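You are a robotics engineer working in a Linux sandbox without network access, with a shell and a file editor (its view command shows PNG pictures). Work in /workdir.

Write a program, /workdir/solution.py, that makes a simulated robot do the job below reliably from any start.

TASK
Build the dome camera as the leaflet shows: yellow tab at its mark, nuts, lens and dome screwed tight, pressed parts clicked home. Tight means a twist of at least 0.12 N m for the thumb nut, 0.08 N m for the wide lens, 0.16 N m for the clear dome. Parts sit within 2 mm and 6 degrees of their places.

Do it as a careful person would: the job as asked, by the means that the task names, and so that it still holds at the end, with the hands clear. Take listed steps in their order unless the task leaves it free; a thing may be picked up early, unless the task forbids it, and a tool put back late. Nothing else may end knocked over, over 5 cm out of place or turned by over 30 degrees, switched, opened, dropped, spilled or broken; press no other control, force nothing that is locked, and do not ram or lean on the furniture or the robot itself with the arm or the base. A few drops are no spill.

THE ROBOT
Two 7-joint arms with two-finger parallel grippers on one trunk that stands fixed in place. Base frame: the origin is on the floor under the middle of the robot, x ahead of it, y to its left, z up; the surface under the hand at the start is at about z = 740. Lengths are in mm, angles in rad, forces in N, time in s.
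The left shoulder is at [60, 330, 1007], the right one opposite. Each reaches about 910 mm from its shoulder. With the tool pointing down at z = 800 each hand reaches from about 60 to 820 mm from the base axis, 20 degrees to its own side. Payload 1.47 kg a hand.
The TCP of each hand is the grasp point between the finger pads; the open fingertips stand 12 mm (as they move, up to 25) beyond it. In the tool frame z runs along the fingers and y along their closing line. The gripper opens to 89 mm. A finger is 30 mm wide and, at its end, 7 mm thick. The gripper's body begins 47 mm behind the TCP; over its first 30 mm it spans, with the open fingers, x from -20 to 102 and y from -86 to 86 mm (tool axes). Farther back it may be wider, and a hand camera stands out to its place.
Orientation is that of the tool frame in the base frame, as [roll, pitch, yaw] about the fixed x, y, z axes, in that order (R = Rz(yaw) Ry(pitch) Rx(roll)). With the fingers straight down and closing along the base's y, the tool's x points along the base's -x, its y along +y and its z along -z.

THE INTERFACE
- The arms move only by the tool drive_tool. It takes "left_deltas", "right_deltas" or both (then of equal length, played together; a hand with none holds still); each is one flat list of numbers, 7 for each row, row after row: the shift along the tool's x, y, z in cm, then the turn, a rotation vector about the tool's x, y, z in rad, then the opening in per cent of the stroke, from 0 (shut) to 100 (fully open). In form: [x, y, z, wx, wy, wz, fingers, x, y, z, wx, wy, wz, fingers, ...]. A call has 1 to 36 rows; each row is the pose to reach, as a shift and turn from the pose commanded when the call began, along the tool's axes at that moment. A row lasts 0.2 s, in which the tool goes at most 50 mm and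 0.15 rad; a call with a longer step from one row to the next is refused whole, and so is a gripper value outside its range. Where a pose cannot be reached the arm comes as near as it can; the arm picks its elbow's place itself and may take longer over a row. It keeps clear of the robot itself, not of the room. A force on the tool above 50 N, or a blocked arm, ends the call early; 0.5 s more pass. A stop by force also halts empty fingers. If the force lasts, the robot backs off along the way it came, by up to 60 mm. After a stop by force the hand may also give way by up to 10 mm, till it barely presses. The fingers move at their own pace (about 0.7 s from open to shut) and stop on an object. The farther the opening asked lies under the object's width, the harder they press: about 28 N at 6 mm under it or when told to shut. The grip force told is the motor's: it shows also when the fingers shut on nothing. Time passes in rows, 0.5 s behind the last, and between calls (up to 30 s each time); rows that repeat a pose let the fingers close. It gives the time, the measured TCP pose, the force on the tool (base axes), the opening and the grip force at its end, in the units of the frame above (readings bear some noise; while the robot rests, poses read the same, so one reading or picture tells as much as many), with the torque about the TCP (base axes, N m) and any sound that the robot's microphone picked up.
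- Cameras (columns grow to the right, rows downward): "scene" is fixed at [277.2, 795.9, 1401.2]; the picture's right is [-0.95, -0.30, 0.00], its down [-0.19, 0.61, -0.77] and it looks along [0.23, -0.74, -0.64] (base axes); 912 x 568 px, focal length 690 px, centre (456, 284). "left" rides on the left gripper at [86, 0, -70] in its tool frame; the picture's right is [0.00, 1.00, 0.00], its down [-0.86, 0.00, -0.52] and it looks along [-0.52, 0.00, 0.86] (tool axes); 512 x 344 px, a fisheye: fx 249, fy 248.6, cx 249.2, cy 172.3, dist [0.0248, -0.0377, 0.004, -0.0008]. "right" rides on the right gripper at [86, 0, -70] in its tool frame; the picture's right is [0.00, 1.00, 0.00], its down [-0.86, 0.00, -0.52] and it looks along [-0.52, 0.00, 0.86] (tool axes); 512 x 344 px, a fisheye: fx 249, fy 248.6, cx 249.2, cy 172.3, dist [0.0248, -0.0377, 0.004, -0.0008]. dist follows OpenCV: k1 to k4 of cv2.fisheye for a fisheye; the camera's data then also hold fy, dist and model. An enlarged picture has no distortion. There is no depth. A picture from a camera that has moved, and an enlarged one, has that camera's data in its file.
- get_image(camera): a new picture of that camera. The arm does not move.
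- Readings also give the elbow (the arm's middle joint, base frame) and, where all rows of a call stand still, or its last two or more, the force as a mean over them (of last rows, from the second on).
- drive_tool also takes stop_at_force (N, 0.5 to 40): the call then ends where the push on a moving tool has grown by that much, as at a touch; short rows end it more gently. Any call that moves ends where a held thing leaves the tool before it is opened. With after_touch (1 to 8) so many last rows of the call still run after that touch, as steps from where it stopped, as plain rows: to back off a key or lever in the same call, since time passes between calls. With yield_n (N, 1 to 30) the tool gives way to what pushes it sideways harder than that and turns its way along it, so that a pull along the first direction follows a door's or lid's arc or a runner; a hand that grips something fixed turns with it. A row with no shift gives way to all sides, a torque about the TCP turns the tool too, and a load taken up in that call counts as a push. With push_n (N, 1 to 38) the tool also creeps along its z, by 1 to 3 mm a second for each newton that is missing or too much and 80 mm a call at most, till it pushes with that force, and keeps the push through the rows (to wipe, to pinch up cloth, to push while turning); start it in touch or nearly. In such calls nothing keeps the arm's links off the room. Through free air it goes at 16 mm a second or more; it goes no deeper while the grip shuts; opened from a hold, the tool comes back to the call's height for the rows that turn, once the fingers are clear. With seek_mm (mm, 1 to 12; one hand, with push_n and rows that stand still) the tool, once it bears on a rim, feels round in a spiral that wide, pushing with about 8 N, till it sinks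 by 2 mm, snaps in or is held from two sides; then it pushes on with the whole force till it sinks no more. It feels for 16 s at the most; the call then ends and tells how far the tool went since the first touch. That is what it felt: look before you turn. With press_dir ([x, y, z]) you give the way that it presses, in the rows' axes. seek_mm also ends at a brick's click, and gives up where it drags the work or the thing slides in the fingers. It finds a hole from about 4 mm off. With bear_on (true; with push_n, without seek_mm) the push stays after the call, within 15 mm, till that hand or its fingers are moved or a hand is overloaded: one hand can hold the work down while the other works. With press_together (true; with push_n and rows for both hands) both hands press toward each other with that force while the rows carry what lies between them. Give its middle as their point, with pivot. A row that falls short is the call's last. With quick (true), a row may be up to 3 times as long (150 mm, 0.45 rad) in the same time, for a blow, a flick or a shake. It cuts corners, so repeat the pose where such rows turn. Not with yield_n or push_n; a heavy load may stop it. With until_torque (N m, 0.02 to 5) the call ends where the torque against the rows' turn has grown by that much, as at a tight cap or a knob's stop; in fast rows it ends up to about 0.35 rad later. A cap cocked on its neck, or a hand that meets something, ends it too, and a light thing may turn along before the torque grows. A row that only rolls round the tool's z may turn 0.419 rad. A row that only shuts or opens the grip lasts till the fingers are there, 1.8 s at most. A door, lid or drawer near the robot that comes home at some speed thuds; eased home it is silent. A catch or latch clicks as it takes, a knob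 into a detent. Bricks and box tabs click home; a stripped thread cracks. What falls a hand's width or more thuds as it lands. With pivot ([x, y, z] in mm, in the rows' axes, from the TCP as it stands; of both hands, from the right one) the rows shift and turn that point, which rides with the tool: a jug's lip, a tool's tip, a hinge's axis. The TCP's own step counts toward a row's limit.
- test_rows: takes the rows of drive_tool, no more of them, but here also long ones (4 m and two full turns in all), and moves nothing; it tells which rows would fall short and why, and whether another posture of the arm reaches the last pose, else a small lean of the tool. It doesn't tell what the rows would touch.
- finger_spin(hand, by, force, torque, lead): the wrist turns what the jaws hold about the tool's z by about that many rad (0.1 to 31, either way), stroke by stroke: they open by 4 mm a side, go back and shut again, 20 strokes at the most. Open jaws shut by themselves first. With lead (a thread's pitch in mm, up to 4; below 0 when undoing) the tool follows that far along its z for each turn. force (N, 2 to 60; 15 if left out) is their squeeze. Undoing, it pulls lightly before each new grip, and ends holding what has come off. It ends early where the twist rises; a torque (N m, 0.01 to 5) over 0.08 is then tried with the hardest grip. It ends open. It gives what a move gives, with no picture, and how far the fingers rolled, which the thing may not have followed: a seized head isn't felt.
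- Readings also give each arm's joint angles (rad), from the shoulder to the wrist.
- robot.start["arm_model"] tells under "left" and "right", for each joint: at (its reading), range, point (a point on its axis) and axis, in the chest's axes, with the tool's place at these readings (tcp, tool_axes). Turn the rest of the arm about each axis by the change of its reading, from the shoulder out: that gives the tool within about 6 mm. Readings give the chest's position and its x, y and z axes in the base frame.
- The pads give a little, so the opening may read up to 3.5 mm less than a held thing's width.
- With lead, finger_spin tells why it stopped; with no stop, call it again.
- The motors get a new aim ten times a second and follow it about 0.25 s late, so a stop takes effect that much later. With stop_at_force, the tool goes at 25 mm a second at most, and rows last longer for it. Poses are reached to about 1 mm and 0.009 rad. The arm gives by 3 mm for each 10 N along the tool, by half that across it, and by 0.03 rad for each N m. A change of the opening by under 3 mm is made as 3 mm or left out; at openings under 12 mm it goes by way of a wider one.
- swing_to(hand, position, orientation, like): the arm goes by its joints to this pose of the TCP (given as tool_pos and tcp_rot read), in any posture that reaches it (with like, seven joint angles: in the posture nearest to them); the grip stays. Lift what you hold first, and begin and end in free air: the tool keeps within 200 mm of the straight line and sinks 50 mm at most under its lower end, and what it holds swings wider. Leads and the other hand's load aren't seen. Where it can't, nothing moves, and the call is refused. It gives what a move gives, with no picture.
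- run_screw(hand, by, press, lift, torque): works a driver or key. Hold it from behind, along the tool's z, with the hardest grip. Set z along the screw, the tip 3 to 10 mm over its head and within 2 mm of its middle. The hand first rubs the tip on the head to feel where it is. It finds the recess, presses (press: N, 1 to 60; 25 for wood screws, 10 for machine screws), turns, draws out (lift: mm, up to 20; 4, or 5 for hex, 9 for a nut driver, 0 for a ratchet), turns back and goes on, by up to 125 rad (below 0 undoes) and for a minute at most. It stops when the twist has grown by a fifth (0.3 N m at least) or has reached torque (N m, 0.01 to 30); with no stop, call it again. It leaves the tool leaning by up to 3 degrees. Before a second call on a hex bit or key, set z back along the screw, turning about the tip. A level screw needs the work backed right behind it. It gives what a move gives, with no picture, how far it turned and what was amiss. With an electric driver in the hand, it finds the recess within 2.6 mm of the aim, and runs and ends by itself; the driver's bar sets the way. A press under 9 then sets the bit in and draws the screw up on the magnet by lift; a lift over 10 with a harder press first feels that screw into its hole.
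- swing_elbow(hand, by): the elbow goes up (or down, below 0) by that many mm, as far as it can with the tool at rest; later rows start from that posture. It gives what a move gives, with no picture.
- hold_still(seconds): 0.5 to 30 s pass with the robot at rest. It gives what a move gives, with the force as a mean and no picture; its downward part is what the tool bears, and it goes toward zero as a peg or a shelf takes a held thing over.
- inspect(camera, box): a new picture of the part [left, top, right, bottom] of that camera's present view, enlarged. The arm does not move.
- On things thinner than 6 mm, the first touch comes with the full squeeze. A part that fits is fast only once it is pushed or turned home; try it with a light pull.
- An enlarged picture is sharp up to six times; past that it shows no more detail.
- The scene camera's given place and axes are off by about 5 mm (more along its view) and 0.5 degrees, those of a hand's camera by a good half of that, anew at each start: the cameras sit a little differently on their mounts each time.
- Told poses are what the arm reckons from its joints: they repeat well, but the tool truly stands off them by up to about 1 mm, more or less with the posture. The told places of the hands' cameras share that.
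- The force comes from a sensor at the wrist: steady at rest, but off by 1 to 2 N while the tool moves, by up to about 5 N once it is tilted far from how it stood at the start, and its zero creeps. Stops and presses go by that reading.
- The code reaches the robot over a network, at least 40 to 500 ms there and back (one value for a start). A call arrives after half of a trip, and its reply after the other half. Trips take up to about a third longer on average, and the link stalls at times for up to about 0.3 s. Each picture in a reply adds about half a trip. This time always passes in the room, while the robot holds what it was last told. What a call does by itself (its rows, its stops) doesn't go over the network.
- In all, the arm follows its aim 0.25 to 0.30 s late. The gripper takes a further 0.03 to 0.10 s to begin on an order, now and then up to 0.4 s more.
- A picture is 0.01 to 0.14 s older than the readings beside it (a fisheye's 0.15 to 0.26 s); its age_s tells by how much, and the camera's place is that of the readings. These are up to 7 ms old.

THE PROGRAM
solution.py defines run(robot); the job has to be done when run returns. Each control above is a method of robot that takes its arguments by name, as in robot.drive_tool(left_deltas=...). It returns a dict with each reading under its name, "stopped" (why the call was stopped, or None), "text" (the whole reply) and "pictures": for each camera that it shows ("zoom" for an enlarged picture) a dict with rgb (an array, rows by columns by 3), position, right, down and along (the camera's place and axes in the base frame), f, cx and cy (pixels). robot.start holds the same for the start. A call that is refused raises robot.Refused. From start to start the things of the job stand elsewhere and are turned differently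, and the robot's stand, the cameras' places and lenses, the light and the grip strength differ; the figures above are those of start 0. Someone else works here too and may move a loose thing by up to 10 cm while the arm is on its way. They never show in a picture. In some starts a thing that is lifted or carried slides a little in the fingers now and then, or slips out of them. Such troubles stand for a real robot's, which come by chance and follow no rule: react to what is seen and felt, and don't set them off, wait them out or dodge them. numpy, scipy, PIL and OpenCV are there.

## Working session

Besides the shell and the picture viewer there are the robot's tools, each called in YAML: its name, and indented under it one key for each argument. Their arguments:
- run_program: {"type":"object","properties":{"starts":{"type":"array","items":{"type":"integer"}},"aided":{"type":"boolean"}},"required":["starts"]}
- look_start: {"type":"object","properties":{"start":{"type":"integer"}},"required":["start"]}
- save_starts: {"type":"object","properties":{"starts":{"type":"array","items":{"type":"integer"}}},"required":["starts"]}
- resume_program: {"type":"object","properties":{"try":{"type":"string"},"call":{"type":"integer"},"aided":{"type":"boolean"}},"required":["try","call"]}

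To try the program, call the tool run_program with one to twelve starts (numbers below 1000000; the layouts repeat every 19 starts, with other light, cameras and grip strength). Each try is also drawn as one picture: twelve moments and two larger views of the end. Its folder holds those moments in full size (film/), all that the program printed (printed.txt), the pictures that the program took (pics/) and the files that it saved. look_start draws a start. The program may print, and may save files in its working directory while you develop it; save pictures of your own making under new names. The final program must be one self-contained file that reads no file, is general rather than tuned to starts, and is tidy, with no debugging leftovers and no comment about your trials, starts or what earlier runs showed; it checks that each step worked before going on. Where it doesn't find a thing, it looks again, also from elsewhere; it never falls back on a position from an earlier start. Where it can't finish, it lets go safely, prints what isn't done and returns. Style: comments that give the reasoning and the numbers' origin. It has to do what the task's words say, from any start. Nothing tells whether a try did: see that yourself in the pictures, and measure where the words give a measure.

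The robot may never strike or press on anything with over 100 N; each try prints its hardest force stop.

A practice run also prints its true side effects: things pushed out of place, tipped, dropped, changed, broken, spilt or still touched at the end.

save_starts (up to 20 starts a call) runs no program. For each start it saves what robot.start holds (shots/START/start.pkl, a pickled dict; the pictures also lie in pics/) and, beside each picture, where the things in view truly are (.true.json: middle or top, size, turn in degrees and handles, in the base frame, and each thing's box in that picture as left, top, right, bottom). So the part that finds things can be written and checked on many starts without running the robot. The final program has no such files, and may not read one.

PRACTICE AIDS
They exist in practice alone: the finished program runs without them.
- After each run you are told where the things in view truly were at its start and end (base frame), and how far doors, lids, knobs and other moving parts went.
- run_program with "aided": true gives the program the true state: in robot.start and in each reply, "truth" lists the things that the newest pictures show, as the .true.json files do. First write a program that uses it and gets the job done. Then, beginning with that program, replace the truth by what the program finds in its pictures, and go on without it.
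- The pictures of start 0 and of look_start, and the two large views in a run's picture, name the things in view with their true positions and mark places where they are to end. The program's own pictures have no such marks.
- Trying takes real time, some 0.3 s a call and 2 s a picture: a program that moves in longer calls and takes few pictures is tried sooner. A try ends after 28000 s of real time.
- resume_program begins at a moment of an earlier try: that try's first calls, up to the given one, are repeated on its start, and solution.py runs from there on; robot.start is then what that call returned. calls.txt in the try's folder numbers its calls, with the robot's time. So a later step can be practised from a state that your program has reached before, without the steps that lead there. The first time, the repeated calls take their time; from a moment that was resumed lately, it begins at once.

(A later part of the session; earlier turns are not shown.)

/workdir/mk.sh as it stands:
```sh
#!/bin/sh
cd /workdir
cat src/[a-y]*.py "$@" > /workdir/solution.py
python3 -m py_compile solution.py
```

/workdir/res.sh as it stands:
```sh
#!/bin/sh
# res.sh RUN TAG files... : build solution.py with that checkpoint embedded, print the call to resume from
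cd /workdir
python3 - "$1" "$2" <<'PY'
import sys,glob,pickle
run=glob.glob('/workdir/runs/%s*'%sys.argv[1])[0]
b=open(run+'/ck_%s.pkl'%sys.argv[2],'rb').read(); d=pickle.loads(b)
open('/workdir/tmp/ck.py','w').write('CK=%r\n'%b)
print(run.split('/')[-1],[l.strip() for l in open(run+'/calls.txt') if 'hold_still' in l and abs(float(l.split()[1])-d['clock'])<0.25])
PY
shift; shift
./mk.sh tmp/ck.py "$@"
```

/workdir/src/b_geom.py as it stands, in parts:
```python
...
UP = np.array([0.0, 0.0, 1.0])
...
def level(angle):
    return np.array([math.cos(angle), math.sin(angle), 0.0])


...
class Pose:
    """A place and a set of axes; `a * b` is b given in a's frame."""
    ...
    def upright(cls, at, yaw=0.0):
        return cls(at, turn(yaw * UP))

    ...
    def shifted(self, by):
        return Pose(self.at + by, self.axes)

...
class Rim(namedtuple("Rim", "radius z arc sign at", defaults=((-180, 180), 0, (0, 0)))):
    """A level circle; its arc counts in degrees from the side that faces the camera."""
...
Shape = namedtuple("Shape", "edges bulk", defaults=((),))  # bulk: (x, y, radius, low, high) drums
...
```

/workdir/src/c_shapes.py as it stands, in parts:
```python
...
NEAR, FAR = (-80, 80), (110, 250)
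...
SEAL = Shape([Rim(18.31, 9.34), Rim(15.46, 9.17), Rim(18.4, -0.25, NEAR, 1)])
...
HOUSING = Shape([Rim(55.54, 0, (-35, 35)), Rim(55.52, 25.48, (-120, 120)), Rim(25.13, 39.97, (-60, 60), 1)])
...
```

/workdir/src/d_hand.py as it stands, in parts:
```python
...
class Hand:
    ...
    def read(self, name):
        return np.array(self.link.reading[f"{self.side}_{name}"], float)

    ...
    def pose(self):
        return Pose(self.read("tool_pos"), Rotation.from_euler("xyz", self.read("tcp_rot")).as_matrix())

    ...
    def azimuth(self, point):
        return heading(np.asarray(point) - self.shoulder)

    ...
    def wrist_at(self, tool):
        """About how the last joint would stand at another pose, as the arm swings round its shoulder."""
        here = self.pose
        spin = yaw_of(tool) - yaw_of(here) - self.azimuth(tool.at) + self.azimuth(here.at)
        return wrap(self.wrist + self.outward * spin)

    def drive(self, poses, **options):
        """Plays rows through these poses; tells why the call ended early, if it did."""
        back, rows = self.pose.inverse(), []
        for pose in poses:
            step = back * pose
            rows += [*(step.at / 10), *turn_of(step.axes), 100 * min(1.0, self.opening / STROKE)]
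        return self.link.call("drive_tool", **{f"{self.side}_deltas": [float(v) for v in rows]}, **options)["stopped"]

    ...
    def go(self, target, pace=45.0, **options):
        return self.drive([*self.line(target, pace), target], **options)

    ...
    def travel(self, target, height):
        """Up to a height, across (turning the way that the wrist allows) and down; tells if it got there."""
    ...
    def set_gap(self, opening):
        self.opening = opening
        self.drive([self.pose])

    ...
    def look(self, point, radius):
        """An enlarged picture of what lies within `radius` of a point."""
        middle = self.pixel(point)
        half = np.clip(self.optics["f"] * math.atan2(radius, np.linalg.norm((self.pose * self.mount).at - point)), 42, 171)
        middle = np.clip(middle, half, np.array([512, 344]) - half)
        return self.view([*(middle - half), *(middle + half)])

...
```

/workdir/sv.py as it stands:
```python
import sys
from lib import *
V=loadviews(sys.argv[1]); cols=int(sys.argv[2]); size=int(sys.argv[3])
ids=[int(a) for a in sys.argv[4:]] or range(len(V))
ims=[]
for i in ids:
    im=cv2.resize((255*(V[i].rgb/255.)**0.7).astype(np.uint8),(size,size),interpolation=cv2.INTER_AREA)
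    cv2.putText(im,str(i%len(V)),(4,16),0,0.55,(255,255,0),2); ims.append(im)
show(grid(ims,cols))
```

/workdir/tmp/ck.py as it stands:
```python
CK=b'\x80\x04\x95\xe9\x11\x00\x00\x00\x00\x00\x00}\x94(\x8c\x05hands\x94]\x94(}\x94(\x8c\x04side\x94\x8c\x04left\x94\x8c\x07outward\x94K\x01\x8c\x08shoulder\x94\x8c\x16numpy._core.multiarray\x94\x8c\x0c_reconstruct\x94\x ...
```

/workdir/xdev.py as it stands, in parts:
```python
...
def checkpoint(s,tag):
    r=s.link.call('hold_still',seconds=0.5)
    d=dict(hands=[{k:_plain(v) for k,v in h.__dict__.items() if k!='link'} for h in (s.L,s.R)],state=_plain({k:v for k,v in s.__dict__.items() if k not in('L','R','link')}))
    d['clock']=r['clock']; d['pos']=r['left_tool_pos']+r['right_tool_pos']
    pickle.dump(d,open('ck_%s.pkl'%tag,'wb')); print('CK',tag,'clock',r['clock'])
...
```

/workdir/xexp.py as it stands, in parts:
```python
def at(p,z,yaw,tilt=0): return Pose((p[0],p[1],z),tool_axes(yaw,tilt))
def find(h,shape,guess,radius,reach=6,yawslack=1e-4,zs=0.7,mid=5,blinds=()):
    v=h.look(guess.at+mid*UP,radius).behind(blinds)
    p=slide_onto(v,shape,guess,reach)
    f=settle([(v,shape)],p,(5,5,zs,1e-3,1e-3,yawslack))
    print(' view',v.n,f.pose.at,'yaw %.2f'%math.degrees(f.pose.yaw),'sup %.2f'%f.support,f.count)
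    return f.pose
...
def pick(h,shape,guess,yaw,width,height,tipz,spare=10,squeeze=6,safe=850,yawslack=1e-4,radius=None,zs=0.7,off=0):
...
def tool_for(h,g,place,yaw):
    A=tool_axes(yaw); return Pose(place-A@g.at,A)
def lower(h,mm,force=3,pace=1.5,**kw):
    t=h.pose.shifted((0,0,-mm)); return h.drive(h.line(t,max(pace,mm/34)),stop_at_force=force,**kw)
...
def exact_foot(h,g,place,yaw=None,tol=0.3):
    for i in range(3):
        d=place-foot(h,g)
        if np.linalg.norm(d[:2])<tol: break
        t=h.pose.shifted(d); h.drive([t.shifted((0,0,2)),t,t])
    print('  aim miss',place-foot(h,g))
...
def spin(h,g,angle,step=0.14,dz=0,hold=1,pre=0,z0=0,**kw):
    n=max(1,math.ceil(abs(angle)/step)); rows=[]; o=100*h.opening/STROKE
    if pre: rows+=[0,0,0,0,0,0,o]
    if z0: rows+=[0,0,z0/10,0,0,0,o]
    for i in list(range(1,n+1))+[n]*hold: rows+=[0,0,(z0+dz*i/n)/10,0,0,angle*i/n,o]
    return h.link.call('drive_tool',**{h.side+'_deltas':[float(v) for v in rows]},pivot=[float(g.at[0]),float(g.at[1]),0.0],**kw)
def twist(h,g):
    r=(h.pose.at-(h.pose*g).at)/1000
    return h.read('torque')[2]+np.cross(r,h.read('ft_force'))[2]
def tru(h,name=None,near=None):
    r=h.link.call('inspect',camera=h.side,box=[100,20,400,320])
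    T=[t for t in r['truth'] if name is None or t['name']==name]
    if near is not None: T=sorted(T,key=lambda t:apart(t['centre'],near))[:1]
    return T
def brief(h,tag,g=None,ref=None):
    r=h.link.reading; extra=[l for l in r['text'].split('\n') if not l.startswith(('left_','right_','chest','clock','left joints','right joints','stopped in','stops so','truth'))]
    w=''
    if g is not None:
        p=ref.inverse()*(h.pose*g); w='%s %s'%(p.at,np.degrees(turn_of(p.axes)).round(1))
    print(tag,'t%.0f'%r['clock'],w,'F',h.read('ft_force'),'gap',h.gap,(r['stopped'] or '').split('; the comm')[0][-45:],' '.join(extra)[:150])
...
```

```bash
cd /workdir && head -14 runs/026*/printed.txt | cut -c1-350; python3 sv.py 026 4 380
```

```text
resumed [-0.1  0.   0.1  0.   0.  -0.1]
 view 0 [ 511.49 -158.83  747.63] yaw 153.00 sup 0.88 258
gripped t 422.9 [ 511.1 -157.9  782. ] yaw 0.503 lean 0.009 F [ 0.4  0.2 -0.5] T [-0.01  0.07  0.  ] gap 25.6 21.3 |  
 in hand view 1 [-0.07 -0.75 34.38] [-0.36  0.06 34.91] [-0.01  0.01  0.  ] sup 0.89 184
 deck 2 [526.33  42.1  755.55] yaw 131.71 sup 0.53 382
  aim miss [ 0.05 -0.07 -0.54]
ir t447 [ 0.12 -0.85 30.04] [-1.   0.1 20.9] F [0.6 0.2 0.2] gap 25.6 e on the tool changed by as much as was asked 
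 push 6 t448 [ 0.01 -1.48 29.84] [-1.2  0.2 20.9] F [-0.1 -0.1  5.6] gap 25.6  
 push 12 t450 [ 0.11 -2.14 29.84] [-1.2  0.2 21. ] F [-2.  -2.  11.6] gap 25.6  
 push 20 t451 [ 0.04 -2.83 29.14] [-1.4  0.4 20.9] F [-4.3 -4.7 19.6] gap 25.6  
 push 30 t453 [ 0.2  -2.89 27.84] [-1.3  0.4 20.9] F [-8.5 -9.2 28.8] gap 25.6  heard: snap
 push 38 t454 [ 0.3  -3.64 27.84] [-1.3  0.5 20.9] F [-11.5 -12.2  38.4] gap 25.6  
 up t455 [ 0.35 -3.73 27.94] [-1.5  0.5 20.9] F [-2.1 -3.2 17.4] gap 25.6  
 deck 5 [527.35  43.43 756.87] yaw 131.84 sup 0.51 329
```

View /workdir/tmp/m.png

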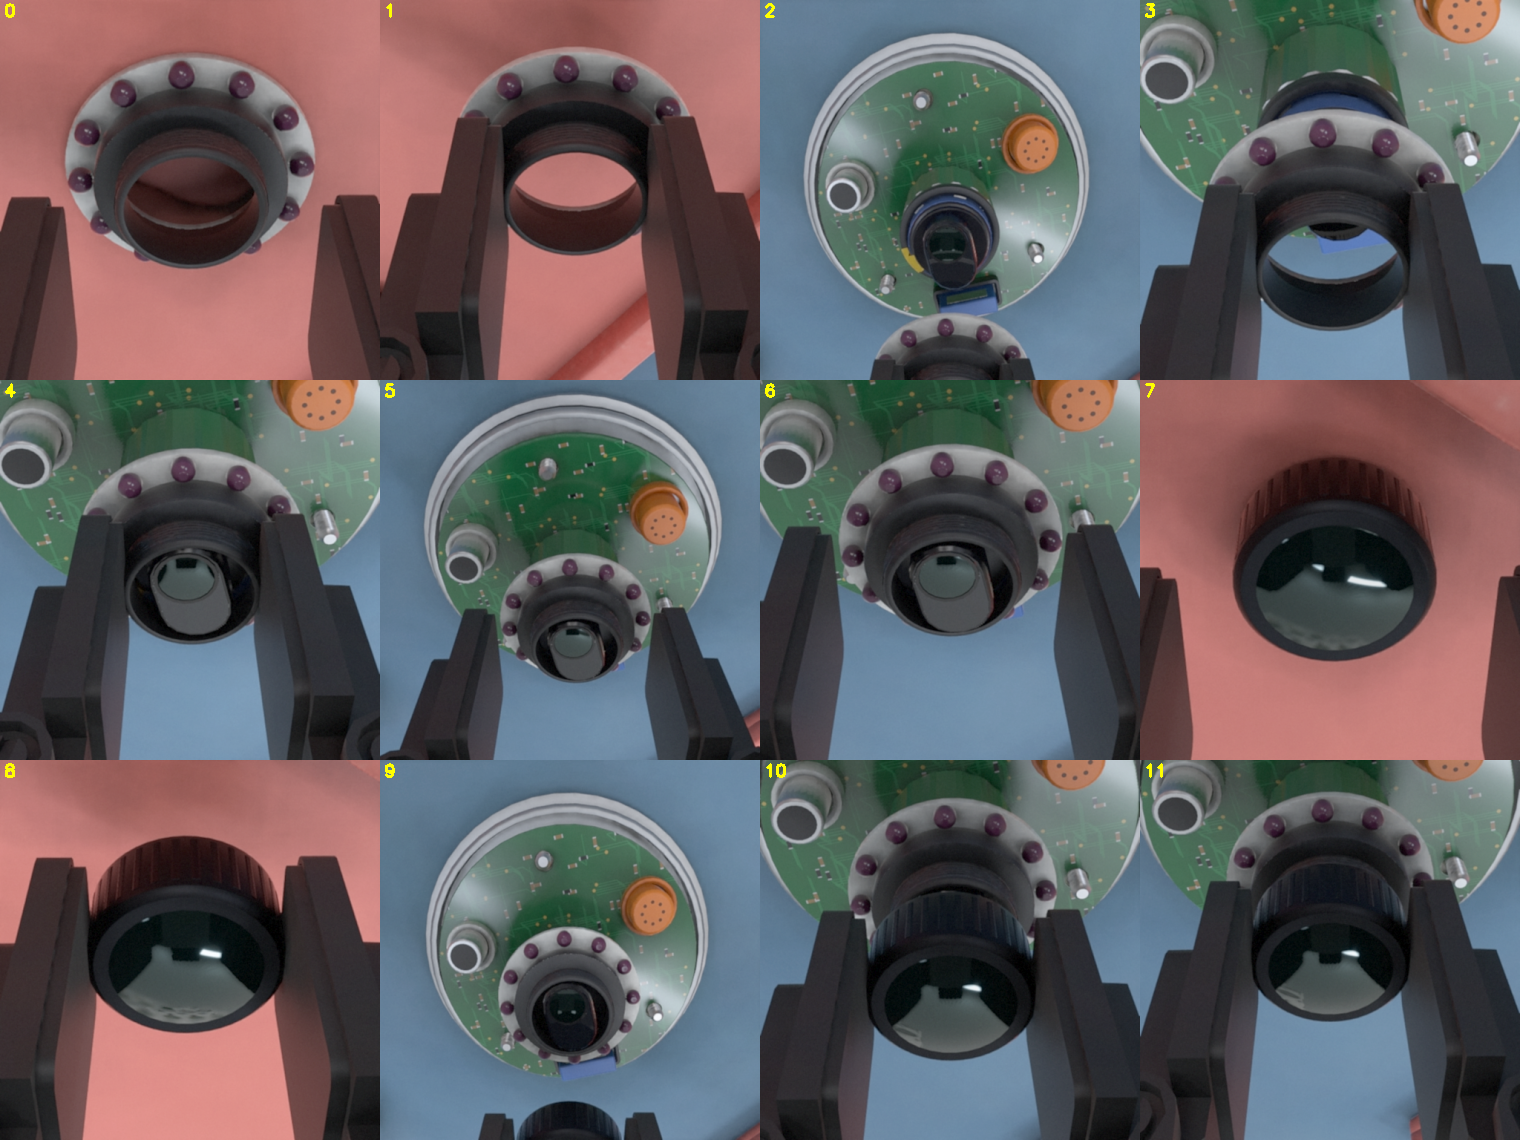

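```bash
cd /workdir
cat >> xexp.py <<'EOF'
def press(h,forces,g,ref,stop=True):
    """position-based press that nulls the side force"""
    total=np.zeros(3); home=-level(h.azimuth(h.pose.at))
    for F in forces:
        f=h.read('ft_force'); dz=(F-f[2])*0.42
        d=-dz*UP+0.3*dz*home+np.r_[f[:2],0]*0.2
        total+=d; h.drive([h.pose.shifted(d/2),h.pose.shifted(d),h.pose.shifted(d)]); brief(h,' press %d'%F,g,ref)
        if stop and 'snap' in h.link.reading['text']: break
    h.drive([h.pose.shifted(-total)]*2); brief(h,' eased',g,ref)
def wristyaw(h,p,q):
    y=min(np.arange(-3.2,3.2,0.05),key=lambda y:abs(h.wrist_at(at(p,800,y))-q)); return y
def screw_test(s,h,g,w,name,goal,F,step=0.4):
    for k in range(6):
        h.set_gap(w+8); p=h.pose*g; z=h.pose.at[2]
        y=wristyaw(h,p.at,-2.0*-h.outward*-1); 
        h.travel(tool_for(h,g,p.at,y),z); print('wrist',h.wrist)
        h.opening=0; spin(h,g,0,pre=1); spin(h,g,0,z0=F*0.45,hold=2); t0=twist(h,g)
        for i in range(int(4/step)):
            r=spin(h,g,step,dz=step*0.15); tw=twist(h,g)-t0; brief(h,' turn %.3f'%tw,g,s.bd)
            if tw>0.04: step=0.1
            if tw>goal or r['stopped']: break
        h.drive([h.pose.shifted((0,0,h.read('ft_force')[2]*0.45))]*2)
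        print([(t['name'],t['yaw'],t['foot_top_z']) for t in tru(h) if t['name'] in(name,'camera base')])
        if tw>goal: break
    h.set_gap(w+10); h.go(h.pose.shifted((0,0,30)),pace=10)
EOF
cat > e11.py <<'EOF'
FOOT=Shape([Rim(55.46,3.3,NEAR,-1),Rim(47.37,16.7)],[(0,0,22,10,65)])
def centre(s,h,g,z,yaw,shape,clear):
    h.travel(at(s.c.at+35*level(yaw),740+clear+g.at[2],yaw),900)
    s.c=find(h,shape,s.c,70,reach=5,zs=0.3)
    place=s.c.at+z*UP; t=tool_for(h,g,place,yaw); h.go(Pose((*t.at[:2],h.pose.at[2]),t.axes)); h.go(t,pace=10); exact_foot(h,g,place)
def main(robot,s):
    L,R=s.L,s.R; g=s.g
    s.bd=Pose.upright((527.6,43.2,755),math.radians(131))
    R.drive([R.pose.shifted((0,0,3))]*2)
    screw_test(s,R,g,30,'wide lens',0.12,8)
    checkpoint(s,'lens')
    s.c=Pose((527,43,740)); yaw=1.5
    g=pick(R,SEAL,s.T['light seal'][0],yaw,36.7,9.5,3,radius=30,squeeze=3)
    centre(s,R,g,70,yaw,FOOT,80); R.look(s.c.at+65*UP,35)
    lower(R,22,force=3,pace=1); brief(R,'seal',g,s.c); R.look(s.c.at+60*UP,35)
    press(R,(6,12),g,s.c)
    R.set_gap(48); R.go(R.pose.shifted((0,0,20)),pace=10); R.look(s.c.at+60*UP,35); print(tru(R,'light seal'))
    checkpoint(s,'seal')
    g=pick(R,HOUSING,Pose((587,-309,748)),yaw,54,41,34.5,radius=70); s.g=g
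    centre(s,R,g,72,yaw,FOOT,80); R.look(s.c.at+40*UP,70)
    lower(R,30,force=3,pace=1); brief(R,'housing',g,s.c); R.look(s.c.at+40*UP,70)
    lower(R,45,force=3,pace=1); brief(R,'housing',g,s.c); R.look(s.c.at+30*UP,70)
    checkpoint(s,'housing_on')
    press(R,(6,12,20,30,40),g,s.c)
    R.set_gap(68); R.go(R.pose.shifted((0,0,30)),pace=10); R.look(s.c.at+30*UP,70); print(tru(R,'camera shell'))
    checkpoint(s,'housing')
EOF
./res.sh 026 lens1 xdev.py xexp.py e11.py
```

```text
026_start0 ['308 498.2 s hold_still']
```

resume_program:
  try: "026_start0"
  call: 308
  aided: true

```text
start 0: the program crashed; ended at 661 s after 135 calls; force stops 0; side effects: none; picture: runs/027_start0/film.png
truly, at the start (base frame, mm): camera base middle [524.0, 42.0, 752.0], turned 129.0 degrees; spacer sleeve middle [506.0, 176.0, 745.0], turned 43.0 degrees; spacer sleeve middle [659.0, 41.0, 745.0], turned -25.0 degrees; spacer sleeve middle [386.0, 10.0, 745.0], turned 13.0 degrees; round board middle [598.0, 287.0, 763.0], turned -118.0 degrees; drying capsule middle [526.0, 372.0, 755.0], turned -29.0 degrees; light seal middle [414.0, -163.0, 753.0], turned 93.0 degrees; dome liner middle [622.0, -170.0, 760.0], turned 62.0 degrees; thumb nut middle [561.0, 207.0, 754.0], turned -130.0 degrees; thumb nut middle [485.0, 292.0, 754.0], turned -104.0 degrees; thumb nut middle [512.0, 319.0, 754.0], turned 47.0 degrees; microphone middle [512.0, 436.0, 755.0], turned 136.0 degrees; radio card middle [477.0, 399.0, 751.0], turned 153.0 degrees; night module middle [720.0, 67.0, 750.0], turned -51.0 degrees; infrared ring middle [511.0, -159.0, 755.0], turned 153.0 degrees; wide lens middle [408.0, -251.0, 754.0], turned -1.0 degrees
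truly, at the end (base frame, mm): camera base middle [527.0, 43.0, 752.0], turned 129.0 degrees; spacer sleeve middle [498.0, 20.0, 749.0], turned -167.0 degrees; spacer sleeve middle [564.0, 36.0, 749.0], turned 142.0 degrees; spacer sleeve middle [525.0, 82.0, 749.0], turned 116.0 degrees; round board middle [525.0, 44.0, 770.0], turned 129.0 degrees; drying capsule middle [492.0, 58.0, 764.0], turned 78.0 degrees; light seal middle [413.0, -163.0, 753.0], turned 94.0 degrees; dome liner middle [622.0, -171.0, 760.0], turned 62.0 degrees; thumb nut middle [561.0, 207.0, 754.0], turned -130.0 degrees; thumb nut middle [485.0, 292.0, 754.0], turned -104.0 degrees; thumb nut middle [512.0, 319.0, 754.0], turned 47.0 degrees; microphone middle [533.0, 8.0, 765.0], turned -172.0 degrees; radio card middle [553.0, 66.0, 764.0], turned -50.0 degrees; night module middle [525.0, 44.0, 791.0], turned 130.0 degrees; infrared ring middle [525.0, 44.0, 793.0], turned 116.0 degrees; wide lens middle [525.0, 44.0, 801.0], turned -24.0 degrees
nd out of reach, approached as far as the arm can: row 1 (row 1: joint 7 at its end (1 is at the shoulder); short by 0.0 mm and 0.105 rad)
 turn 0.050 t606 [ 1.11  1.35 33.25] [   0.    -0.2 -155.8] F [ 0.  -0.3  6.7] gap 30.0  right hand out of reach, approached as far as the arm can: row 1 (row 1: joint 7 at its end (1 is at the shoulder); short by 0.0 mm and 0.105 rad)
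[('camera base', 129.0, [740.0, 765.0]), ('wide lens', -26.0, [795.0, 808.0])]
CK lens clock 611.0
 view 0 [ 414.26 -163.27  746.91] yaw 93.00 sup 0.99 193
gripped t 627.9 [ 411.5 -163.3  780.1] yaw 1.508 lean 0.022 F [-15.9  -0.2  33.4] T [0.33 1.24 0.12] gap 38.4 13.5 |  
 in hand view 1 [ 0.26 -3.33 33.14] [ 1.28 -2.54 33.22] [-0. -0. -0.] sup 0.14 151
 view 2 [526.7   42.88 739.86] yaw 0.00 sup 0.81 130
  aim miss [ 0.14 -0.13  0.17]
seal t642 [ 0.25  0.44 47.53] [-1.5 -0.  92.8] F [ 0.5  0.  -0.3] gap 32.9  
 press 6 t643 [-0.51 -0.07 45.73] [-1.6 -0.1 92.8] F [1.4 0.  0.2] gap 32.9  
 press 12 t644 [-0.37 -0.14 44.73] [-1.6 -0.4 92.9] F [1.3 1.4 5. ] gap 32.9  
 eased t645 [ 0.25  0.44 47.93] [-1.5 -0.  92.8] F [ 0.5  0.  -0.7] gap 32.9  
[{'name': 'light seal', 'centre': [413.0, -163.0, 753.0], 'size': [37.0, 37.0, 10.0], 'yaw': 94.0, 'tilt': 0, 'foot_top_z': [748.0, 758.0]}]
CK seal clock 648.6
 view 6 [ 587.05 -308.97  747.36] yaw -0.00 sup 0.98 133
gripped t 657.3 [ 587.  -309.1  803.8] yaw 1.496 lean 0.001 F [ 0.7  0.  -0.3] T [0.03 0.08 0.  ] gap 54.3 27.6 |  
 in hand view 7 [-0.14 -0.07 56.44] [-0.11 -0.02 56.6 ] [-0.  0.  0.] sup 0.97 136
real 712
Traceback (most recent call last):
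  File "solution.py", line 613, in run
    try: main(robot,begin(robot))
         ~~~~^^^^^^^^^^^^^^^^^^^^
  File "solution.py", line 756, in main
    centre(s,R,g,72,yaw,FOOT,80); R.look(s.c.at+40*UP,70)
    ~~~~~~^^^^^^^^^^^^^^^^^^^^^^
  File "solution.py", line 739, in centre
    h.travel(at(s.c.at+35*level(yaw),740+clear+g.at[2],yaw),900)
    ~~~~~~~~^^^^^^^^^^^^^^^^^^^^^^^^^^^^^^^^^^^^^^^^^^^^^^^^^^^^
  File "solution.py", line 511, in travel
    raise Trouble(f"the {self.side} hand was stopped on its way: {stopped}")
<run_path>.Trouble: the right hand was stopped on its way: stopped in row 6 (right hand): the held thing left the tool; the commanded pose is now the measured one
```

```bash
cd /workdir && head -50 runs/027*/printed.txt | cut -c1-200; python3 sv.py 027 4 380
```

```text
resumed [-0.1  0.1 -0.1 -0.2  0.1  0.1]
wrist 2.002
 turn 0.010 t508 [ 0.04 -0.15 37.35] [   0.1    0.  -117.7] F [0.8 0.2 3.7] gap 30.0  
 turn 0.010 t509 [ 0.34  0.03 37.36] [   0.3    0.2 -140.5] F [0.7 0.4 3.6] gap 30.0  
 turn 0.020 t510 [ 0.44  0.12 37.35] [   0.1   -0.2 -155.3] F [0.3 1.3 3.7] gap 30.0  right hand out of reach, approached as far as the arm can: row 3 (row 3: joint 7 at its end (1 is at the shoulder)
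 turn 0.010 t511 [ 0.36  0.19 37.35] [   0.1   -0.2 -155.3] F [0.2 1.1 3.7] gap 30.0  right hand out of reach, approached as far as the arm can: row 1 (row 1: joint 7 at its end (1 is at the shoulder)
 turn 0.010 t512 [ 0.36  0.19 37.35] [   0.1   -0.2 -155.3] F [0.1 1.2 3.9] gap 30.0  right hand out of reach, approached as far as the arm can: row 1 (row 1: joint 7 at its end (1 is at the shoulder)
 turn 0.020 t513 [ 0.36  0.19 37.35] [   0.1   -0.2 -155.3] F [0.  1.  3.7] gap 30.0  right hand out of reach, approached as far as the arm can: row 1 (row 1: joint 7 at its end (1 is at the shoulder)
 turn 0.010 t514 [ 0.35  0.33 37.35] [   0.1   -0.2 -155.3] F [0.1 0.9 3.9] gap 30.0  right hand out of reach, approached as far as the arm can: row 1 (row 1: joint 7 at its end (1 is at the shoulder)
 turn 0.010 t514 [ 0.35  0.33 37.35] [   0.1   -0.2 -155.3] F [0.  0.9 3.8] gap 30.0  right hand out of reach, approached as far as the arm can: row 1 (row 1: joint 7 at its end (1 is at the shoulder)
 turn 0.010 t515 [ 0.35  0.33 37.35] [   0.1   -0.2 -155.3] F [-0.1  0.8  3.9] gap 30.0  right hand out of reach, approached as far as the arm can: row 1 (row 1: joint 7 at its end (1 is at the should
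 turn 0.010 t516 [ 0.35  0.33 37.35] [   0.1   -0.2 -155.3] F [-0.1  0.8  3.8] gap 30.0  right hand out of reach, approached as far as the arm can: row 1 (row 1: joint 7 at its end (1 is at the should
[('camera base', 131.0, [740.0, 765.0]), ('wide lens', -85.0, [795.0, 808.0])]
wrist 2.002
 turn 0.010 t526 [ 0.21  0.9  35.36] [   0.3    0.2 -117.7] F [-0.7 -0.2  4.3] gap 30.0  
 turn 0.010 t527 [ 0.29  0.55 35.35] [   0.2   -0.2 -140.8] F [0.3 0.2 4.9] gap 30.0  
 turn 0.000 t528 [ 0.34  0.64 35.36] [   0.5   -0.2 -155.7] F [0.1 1.  4.4] gap 30.0  right hand out of reach, approached as far as the arm can: row 3 (row 3: joint 7 at its end (1 is at the shoulder)
 turn 0.000 t529 [ 0.34  0.64 35.26] [   0.5   -0.2 -155.7] F [-0.1  1.   4.9] gap 30.0  right hand out of reach, approached as far as the arm can: row 1 (row 1: joint 7 at its end (1 is at the should
 turn 0.010 t530 [ 0.26  0.71 35.26] [   0.5   -0.2 -155.7] F [-0.2  1.   4.9] gap 30.0  right hand out of reach, approached as far as the arm can: row 1 (row 1: joint 7 at its end (1 is at the should
 turn 0.010 t531 [ 0.26  0.71 35.26] [   0.5   -0.2 -155.7] F [-0.1  1.   4.9] gap 30.0  right hand out of reach, approached as far as the arm can: row 1 (row 1: joint 7 at its end (1 is at the should
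 turn 0.010 t531 [ 0.26  0.71 35.26] [   0.5   -0.2 -155.7] F [-0.1  0.8  4.9] gap 30.0  right hand out of reach, approached as far as the arm can: row 1 (row 1: joint 7 at its end (1 is at the should
 turn 0.010 t532 [ 0.26  0.71 35.26] [   0.5   -0.2 -155.7] F [-0.2  0.7  4.8] gap 30.0  right hand out of reach, approached as far as the arm can: row 1 (row 1: joint 7 at its end (1 is at the should
 turn 0.010 t533 [ 0.18  0.77 35.26] [   0.5   -0.2 -155.7] F [-0.1  0.7  4.9] gap 30.0  right hand out of reach, approached as far as the arm can: row 1 (row 1: joint 7 at its end (1 is at the should
 turn 0.010 t534 [ 0.18  0.77 35.26] [   0.5   -0.2 -155.7] F [-0.1  0.7  4.9] gap 30.0  right hand out of reach, approached as far as the arm can: row 1 (row 1: joint 7 at its end (1 is at the should
[('camera base', 131.0, [740.0, 765.0]), ('wide lens', -146.0, [795.0, 808.0])]
wrist 1.997
 turn 0.010 t543 [ 0.11  0.69 34.25] [   0.1   -0.2 -117.5] F [ 0.3 -0.1  5.1] gap 30.0  
 turn 0.010 t545 [ 0.4   0.47 34.15] [   0.    -0.4 -140.4] F [ 0.  -0.1  5.2] gap 30.0  
 turn -0.000 t546 [ 0.22  0.33 34.15] [   0.1   -0.5 -155.8] F [ 0.2 -0.4  5.3] gap 30.0  right hand out of reach, approached as far as the arm can: row 3 (row 3: joint 7 at its end (1 is at the shoul
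 turn -0.000 t547 [ 0.3   0.27 34.15] [   0.1   -0.5 -155.8] F [ 0.3 -0.2  5.3] gap 30.0  right hand out of reach, approached as far as the arm can: row 1 (row 1: joint 7 at its end (1 is at the shoul
 turn -0.010 t548 [ 0.3   0.27 34.15] [   0.1   -0.5 -155.8] F [ 0.2 -0.2  5.3] gap 30.0  right hand out of reach, approached as far as the arm can: row 1 (row 1: joint 7 at its end (1 is at the shoul
 turn -0.010 t548 [ 0.3   0.27 34.15] [   0.1   -0.5 -155.8] F [ 0.3 -0.1  5.2] gap 30.0  right hand out of reach, approached as far as the arm can: row 1 (row 1: joint 7 at its end (1 is at the shoul
 turn -0.010 t549 [ 0.3   0.27 34.15] [   0.1   -0.5 -155.8] F [ 0.4 -0.2  5.2] gap 30.0  right hand out of reach, approached as far as the arm can: row 1 (row 1: joint 7 at its end (1 is at the shoul
 turn -0.010 t550 [ 0.3   0.27 34.15] [   0.1   -0.5 -155.8] F [ 0.3 -0.2  5.3] gap 30.0  right hand out of reach, approached as far as the arm can: row 1 (row 1: joint 7 at its end (1 is at the shoul
 turn -0.010 t551 [ 0.3   0.27 34.15] [   0.1   -0.5 -155.8] F [ 0.4 -0.2  5.1] gap 30.0  right hand out of reach, approached as far as the arm can: row 1 (row 1: joint 7 at its end (1 is at the shoul
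 turn -0.000 t552 [ 0.3   0.27 34.15] [   0.1   -0.5 -155.8] F [ 0.4 -0.2  5.2] gap 30.0  right hand out of reach, approached as far as the arm can: row 1 (row 1: joint 7 at its end (1 is at the shoul
[('camera base', 131.0, [740.0, 765.0]), ('wide lens', 154.0, [795.0, 808.0])]
wrist 1.998
 turn 0.020 t561 [ 0.71  1.03 33.35] [  -0.2   -0.2 -117.3] F [0.5 0.1 7. ] gap 30.0  
 turn 0.030 t563 [ 0.45  0.83 33.25] [  -0.2   -0.5 -140.2] F [0.2 0.9 7.2] gap 30.0  
 turn -0.010 t564 [ 0.82  0.84 33.25] [  -0.3   -0.6 -155.8] F [1.3 0.8 6.7] gap 30.0  right hand out of reach, approached as far as the arm can: row 3 (row 3: joint 7 at its end (1 is at the shoulder
 turn 0.010 t565 [ 0.75  0.9  33.25] [  -0.3   -0.6 -155.8] F [1.4 0.5 6.5] gap 30.0  right hand out of reach, approached as far as the arm can: row 1 (row 1: joint 7 at its end (1 is at the shoulder)
 turn 0.020 t566 [ 0.75  0.9  33.25] [  -0.3   -0.6 -155.8] F [1.3 0.4 6.6] gap 30.0  right hand out of reach, approached as far as the arm can: row 1 (row 1: joint 7 at its end (1 is at the shoulder)
 turn 0.020 t566 [ 0.81  0.98 33.25] [  -0.3   -0.6 -155.8] F [1.3 0.5 6.6] gap 30.0  right hand out of reach, approached as far as the arm can: row 1 (row 1: joint 7 at its end (1 is at the shoulder)
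 turn 0.010 t567 [ 0.81  0.98 33.25] [  -0.3   -0.6 -155.8] F [1.2 0.5 6.7] gap 30.0  right hand out of reach, approached as far as the arm can: row 1 (row 1: joint 7 at its end (1 is at the shoulder)
 turn 0.020 t568 [ 0.81  0.98 33.25] [  -0.3   -0.6 -155.8] F [1.  0.5 6.7] gap 30.0  right hand out of reach, approached as far as the arm can: row 1 (row 1: joint 7 at its end (1 is at the shoulder)
 turn 0.020 t569 [ 0.81  0.98 33.25] [  -0.3   -0.6 -155.8] F [1.1 0.4 6.6] gap 30.0  right hand out of reach, approached as far as the arm can: row 1 (row 1: joint 7 at its end (1 is at the shoulder)
 turn 0.010 t570 [ 0.81  0.98 33.25] [  -0.3   -0.6 -155.8] F [1.1 0.5 6.7] gap 30.0  right hand out of reach, approached as far as the arm can: row 1 (row 1: joint 7 at its end (1 is at the shoulder)
[('camera base', 130.0, [740.0, 765.0]), ('wide lens', 95.0, [795.0, 808.0])]
wrist 2.002
```

View /workdir/tmp/m.png

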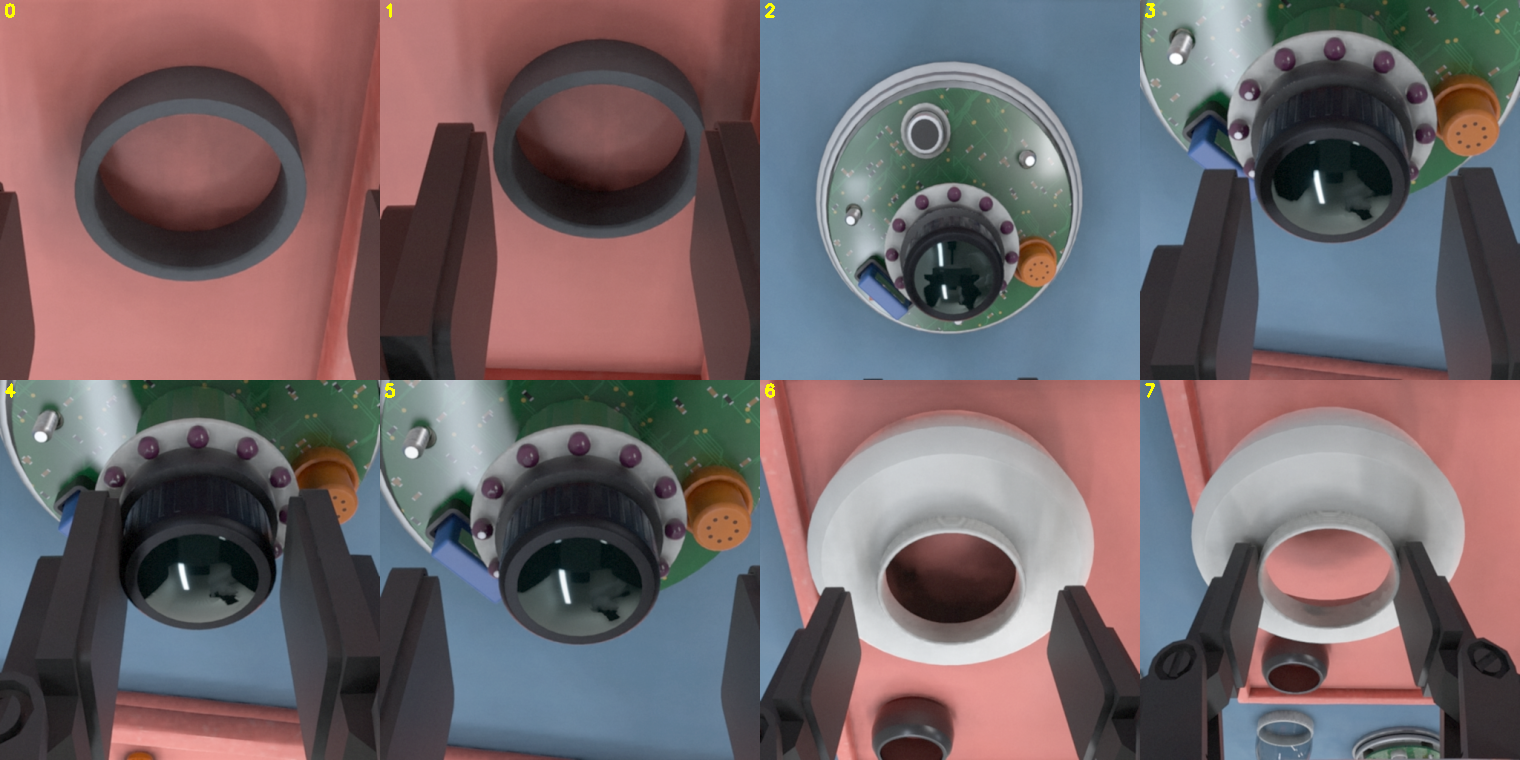

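```bash
cd /workdir && sed -n 50,76p runs/027*/printed.txt | cut -c1-110; tail -8 runs/027*/calls.txt; ls runs/027*/film
```

```text
wrist 2.002
 turn 0.010 t579 [ 0.96  1.88 33.15] [   0.    -0.2 -117.8] F [1.1 0.1 6.5] gap 30.0  
 turn 0.030 t581 [ 1.13  1.74 33.15] [  -0.    -0.2 -140.5] F [1.5 0.4 6.7] gap 30.0  
 turn 0.030 t582 [ 1.09  1.63 33.05] [   0.    -0.3 -155.6] F [1.  1.  8.6] gap 30.0  right hand out of reach,
 turn 0.030 t583 [ 1.09  1.63 33.05] [   0.    -0.3 -155.6] F [0.8 0.9 8.7] gap 30.0  right hand out of reach,
 turn 0.020 t584 [ 1.02  1.7  33.05] [   0.    -0.3 -155.6] F [0.8 1.  8.6] gap 30.0  right hand out of reach,
 turn 0.020 t584 [ 1.02  1.7  33.05] [   0.    -0.3 -155.6] F [0.9 0.9 8.6] gap 30.0  right hand out of reach,
 turn 0.020 t585 [ 1.02  1.7  33.05] [   0.    -0.3 -155.6] F [0.8 0.8 8.8] gap 30.0  right hand out of reach,
 turn 0.020 t586 [ 1.02  1.7  33.05] [   0.    -0.3 -155.6] F [0.8 0.7 8.6] gap 30.0  right hand out of reach,
 turn 0.020 t587 [ 0.94  1.76 33.05] [   0.    -0.3 -155.7] F [0.9 0.7 8.7] gap 30.0  right hand out of reach,
 turn 0.020 t588 [ 0.94  1.76 33.05] [   0.    -0.3 -155.7] F [0.8 0.6 8.7] gap 30.0  right hand out of reach,
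[('camera base', 130.0, [740.0, 765.0]), ('wide lens', 35.0, [795.0, 808.0])]
wrist 1.997
 turn 0.060 t598 [ 0.59  1.68 33.25] [  -0.    -0.1 -117.9] F [-0.1 -0.4  6.1] gap 30.0  
 turn 0.070 t598 [ 0.71  1.65 33.26] [   0.3    0.  -123.4] F [ 0.4 -0.1  6.6] gap 30.0  
 turn 0.060 t600 [ 0.66  1.59 33.25] [   0.1   -0.  -129. ] F [ 0.1 -0.3  6.6] gap 30.0  
 turn 0.070 t601 [ 0.83  1.53 33.25] [   0.1   -0.2 -135.1] F [ 0.1 -0.1  6.4] gap 30.0  
 turn 0.070 t602 [ 0.89  1.5  33.25] [  -0.1   -0.2 -140.7] F [ 0.2 -0.2  6.3] gap 30.0  
 turn 0.070 t603 [ 1.04  1.49 33.26] [   0.3    0.  -146.3] F [ 0.3 -0.1  6.6] gap 30.0  
 turn 0.070 t604 [ 1.06  1.3  33.25] [   0.1   -0.2 -151.8] F [ 0.3 -0.2  6.8] gap 30.0  
 turn 0.070 t605 [ 1.11  1.35 33.25] [   0.    -0.2 -155.8] F [ 0.  -0.5  6.7] gap 30.0  
 turn 0.060 t606 [ 1.11  1.35 33.25] [   0.    -0.2 -155.8] F [ 0.  -0.4  6.6] gap 30.0  right hand out of rea
 turn 0.050 t606 [ 1.11  1.35 33.25] [   0.    -0.2 -155.8] F [ 0.  -0.3  6.7] gap 30.0  right hand out of rea
[('camera base', 129.0, [740.0, 765.0]), ('wide lens', -26.0, [795.0, 808.0])]
CK lens clock 611.0
 view 0 [ 414.26 -163.27  746.91] yaw 93.00 sup 0.99 193
gripped t 627.9 [ 411.5 -163.3  780.1] yaw 1.508 lean 0.022 F [-15.9  -0.2  33.4] T [0.33 1.24 0.12] gap 38.4 
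436 651.7 s inspect
437 652.8 s drive_tool
438 654.5 s drive_tool
439 655.7 s drive_tool
440 657.3 s drive_tool
441 658.7 s drive_tool
442 658.8 s inspect
443 660.5 s drive_tool
00_403s.png
01_424s.png
02_447s.png
03_473s.png
04_498s.png
05_525s.png
06_525s.png
07_554s.png
08_583s.png
09_615s.png
10_647s.png
11_661s.png
```

View /workdir/runs/027_start0/film.png

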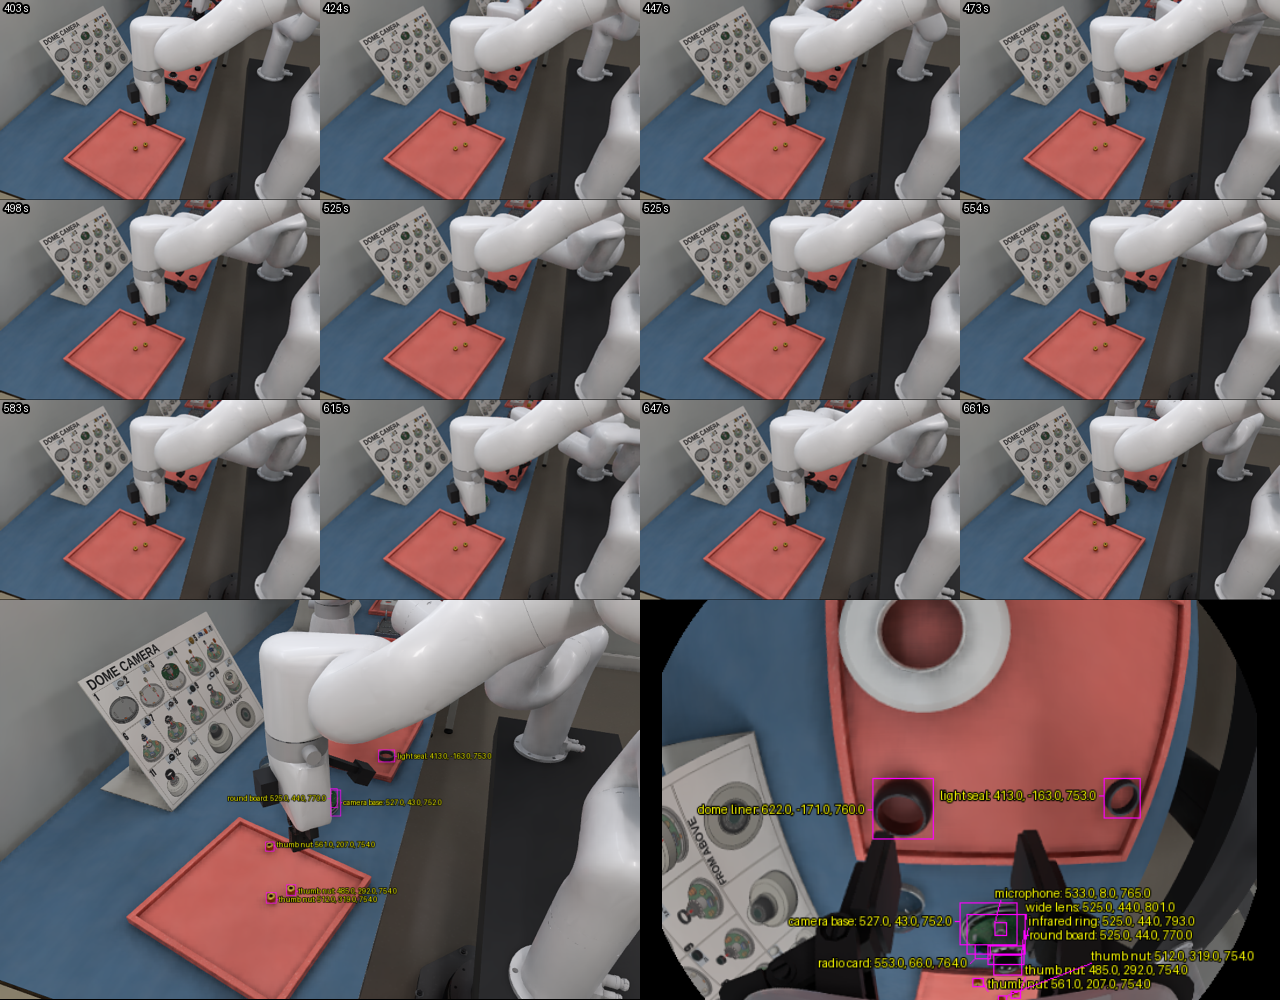

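```bash
cd /workdir
cat > e11.py <<'EOF'
def main(robot,s):
    L,R=s.L,s.R; g=s.g; h=R
    s.bd=Pose.upright((527.6,43.2,755),math.radians(131))
    R.drive([R.pose.shifted((0,0,3))]*2)
    def yaws(): return [(t['name'][:6],t['yaw'],t['foot_top_z'][0]) for t in tru(h) if t['name'] in('wide lens','camera base','infrared ring','night module')]
    def regrip(q):
        h.set_gap(38); p=h.pose*g
        y=wristyaw(h,p.at,q); t=tool_for(h,g,np.r_[p.at[:2],796],y); h.travel(t,t.at[2]); h.go(t)
        h.opening=0; spin(h,g,0,pre=1); brief(h,'grip %.2f'%h.wrist,g,s.bd); return twist(h,g)
    t0=regrip(-2.5)
    for i in range(2): spin(h,g,2.3,step=0.14,dz=0.5); brief(h,' turn %.3f'%(twist(h,g)-t0),g,s.bd); print(yaws())
    for F in (4,8,14):
        t0=regrip(-1.0); spin(h,g,0,z0=F*0.5,hold=1)
        for i in range(5):
            spin(h,g,0.25,step=0.08); brief(h,' turn %.3f'%(twist(h,g)-t0),g,s.bd); print('     ',yaws())
            if twist(h,g)-t0>0.14: break
        h.drive([h.pose.shifted((0,0,h.read('ft_force')[2]*0.5))]*2)
        if i<4: break
    h.set_gap(40); h.go(h.pose.shifted((0,0,30)),pace=10)
    checkpoint(s,'lens')
EOF
./res.sh 026 lens1 xdev.py xexp.py e11.py
```

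```text
026_start0 ['308 498.2 s hold_still']
```

resume_program:
  try: "026_start0"
  call: 308
  aided: true

```text
start 0: the program ran to its end; ended at 582 s after 62 calls; force stops 0; side effects: none; picture: runs/028_start0/film.png
truly, at the start (base frame, mm): camera base middle [524.0, 42.0, 752.0], turned 129.0 degrees; spacer sleeve middle [506.0, 176.0, 745.0], turned 43.0 degrees; spacer sleeve middle [659.0, 41.0, 745.0], turned -25.0 degrees; spacer sleeve middle [386.0, 10.0, 745.0], turned 13.0 degrees; round board middle [598.0, 287.0, 763.0], turned -118.0 degrees; drying capsule middle [526.0, 372.0, 755.0], turned -29.0 degrees; light seal middle [414.0, -163.0, 753.0], turned 93.0 degrees; dome liner middle [622.0, -170.0, 760.0], turned 62.0 degrees; thumb nut middle [561.0, 207.0, 754.0], turned -130.0 degrees; thumb nut middle [485.0, 292.0, 754.0], turned -104.0 degrees; thumb nut middle [512.0, 319.0, 754.0], turned 47.0 degrees; microphone middle [512.0, 436.0, 755.0], turned 136.0 degrees; radio card middle [477.0, 399.0, 751.0], turned 153.0 degrees; night module middle [720.0, 67.0, 750.0], turned -51.0 degrees; infrared ring middle [511.0, -159.0, 755.0], turned 153.0 degrees; wide lens middle [408.0, -251.0, 754.0], turned -1.0 degrees
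truly, at the end (base frame, mm): camera base middle [528.0, 44.0, 752.0], turned 130.0 degrees; spacer sleeve middle [565.0, 37.0, 749.0], turned 142.0 degrees; spacer sleeve middle [527.0, 82.0, 749.0], turned 126.0 degrees; round board middle [528.0, 45.0, 770.0], turned 130.0 degrees; drying capsule middle [495.0, 59.0, 764.0], turned 80.0 degrees; light seal middle [414.0, -163.0, 753.0], turned 93.0 degrees; dome liner middle [622.0, -170.0, 760.0], turned 62.0 degrees; thumb nut middle [561.0, 207.0, 754.0], turned -130.0 degrees; thumb nut middle [485.0, 292.0, 754.0], turned -104.0 degrees; thumb nut middle [512.0, 319.0, 754.0], turned 47.0 degrees; microphone middle [536.0, 10.0, 765.0], turned -172.0 degrees; radio card middle [555.0, 68.0, 764.0], turned -49.0 degrees; infrared ring middle [528.0, 45.0, 793.0], turned 153.0 degrees; wide lens middle [528.0, 45.0, 801.0], turned -141.0 degrees; clear dome middle [652.0, -29.0, 763.0], turned -81.0 degrees; kit tray middle [540.0, 325.0, 748.0], turned -104.0 degrees
 47.6] F [-0.3  0.   2.9] gap 29.6  
      [('camera', 131.0, 740.0), ('infrar', 153.0, 785.0), ('wide l', 44.0, 795.0)]
 turn 0.010 t539 [ 0.52 -0.51 41.36] [-0.4 -0.1 33.4] F [1.  0.3 2.3] gap 29.6  
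      [('camera', 131.0, 740.0), ('infrar', 152.0, 785.0), ('wide l', 30.0, 795.0)]
 turn 0.010 t540 [ 0.59 -0.51 41.26] [-0.4 -0.1 19. ] F [ 0.  -0.1  3.1] gap 29.6  
      [('camera', 131.0, 740.0), ('infrar', 152.0, 785.0), ('wide l', 16.0, 795.0)]
 turn 0.010 t542 [ 0.61 -0.41 41.26] [-0.2 -0.2  4.8] F [1.2 0.3 2.4] gap 29.6  
      [('camera', 131.0, 740.0), ('infrar', 152.0, 785.0), ('wide l', 2.0, 795.0)]
grip -0.99 t550 [ 1.78 -0.64 40.66] [-0.2  0.3 76.5] F [ 0.4  0.2 -0.4] gap 29.6  
 turn 0.010 t553 [ 1.41 -1.09 40.26] [-0.2  0.  62.3] F [-1.  -0.9  4. ] gap 29.6  
      [('camera', 131.0, 740.0), ('infrar', 153.0, 785.0), ('wide l', -12.0, 795.0)]
 turn 0.010 t555 [ 1.42 -1.25 40.26] [-0.3  0.1 47.7] F [-0.9 -0.9  4.1] gap 29.6  
      [('camera', 131.0, 740.0), ('infrar', 153.0, 785.0), ('wide l', -26.0, 795.0)]
 turn 0.010 t556 [ 1.45 -1.24 40.26] [-0.1  0.3 33.3] F [ 0.4 -0.2  3.1] gap 29.6  
      [('camera', 131.0, 740.0), ('infrar', 153.0, 785.0), ('wide l', -41.0, 794.0)]
 turn 0.010 t558 [ 1.46 -1.14 40.26] [-0.6  0.3 18.9] F [ 0.5 -0.2  3.8] gap 29.6  
      [('camera', 131.0, 740.0), ('infrar', 153.0, 785.0), ('wide l', -55.0, 795.0)]
 turn 0.010 t560 [ 1.44 -1.12 40.26] [-0.3  0.2  4.7] F [0.7 0.1 3.4] gap 29.6  
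      [('camera', 131.0, 740.0), ('infrar', 153.0, 785.0), ('wide l', -69.0, 795.0)]
grip -0.98 t568 [ 1.2  -0.87 40.26] [ 0.4  0.3 76.1] F [ 0.5  0.2 -0.5] gap 29.6  
 turn 0.020 t570 [ 1.   -1.32 39.95] [ 0.3  0.2 62.1] F [-2.  -0.8  8.4] gap 29.6  
      [('camera', 130.0, 740.0), ('infrar', 153.0, 785.0), ('wide l', -83.0, 794.0)]
 turn 0.020 t572 [ 0.9  -1.27 39.96] [ 0.1  0.5 47.7] F [-0.1 -0.2  7.9] gap 29.6  
      [('camera', 130.0, 740.0), ('infrar', 153.0, 785.0), ('wide l', -98.0, 794.0)]
 turn 0.030 t574 [ 0.79 -1.3  39.96] [ 0.1  0.5 33.3] F [-0.1 -0.2  7.6] gap 29.6  
      [('camera', 130.0, 740.0), ('infrar', 153.0, 785.0), ('wide l', -112.0, 794.0)]
 turn 0.020 t576 [ 0.83 -1.32 39.96] [ 0.2  0.5 19.1] F [-0.1 -0.2  8. ] gap 29.6  
      [('camera', 130.0, 740.0), ('infrar', 153.0, 785.0), ('wide l', -126.0, 794.0)]
 turn 0.020 t577 [ 0.71 -1.15 39.96] [0.  0.3 4.6] F [ 0.1 -0.3  8. ] gap 29.6  
      [('camera', 130.0, 740.0), ('infrar', 153.0, 785.0), ('wide l', -141.0, 794.0)]
CK lens clock 582.1
real 323
```

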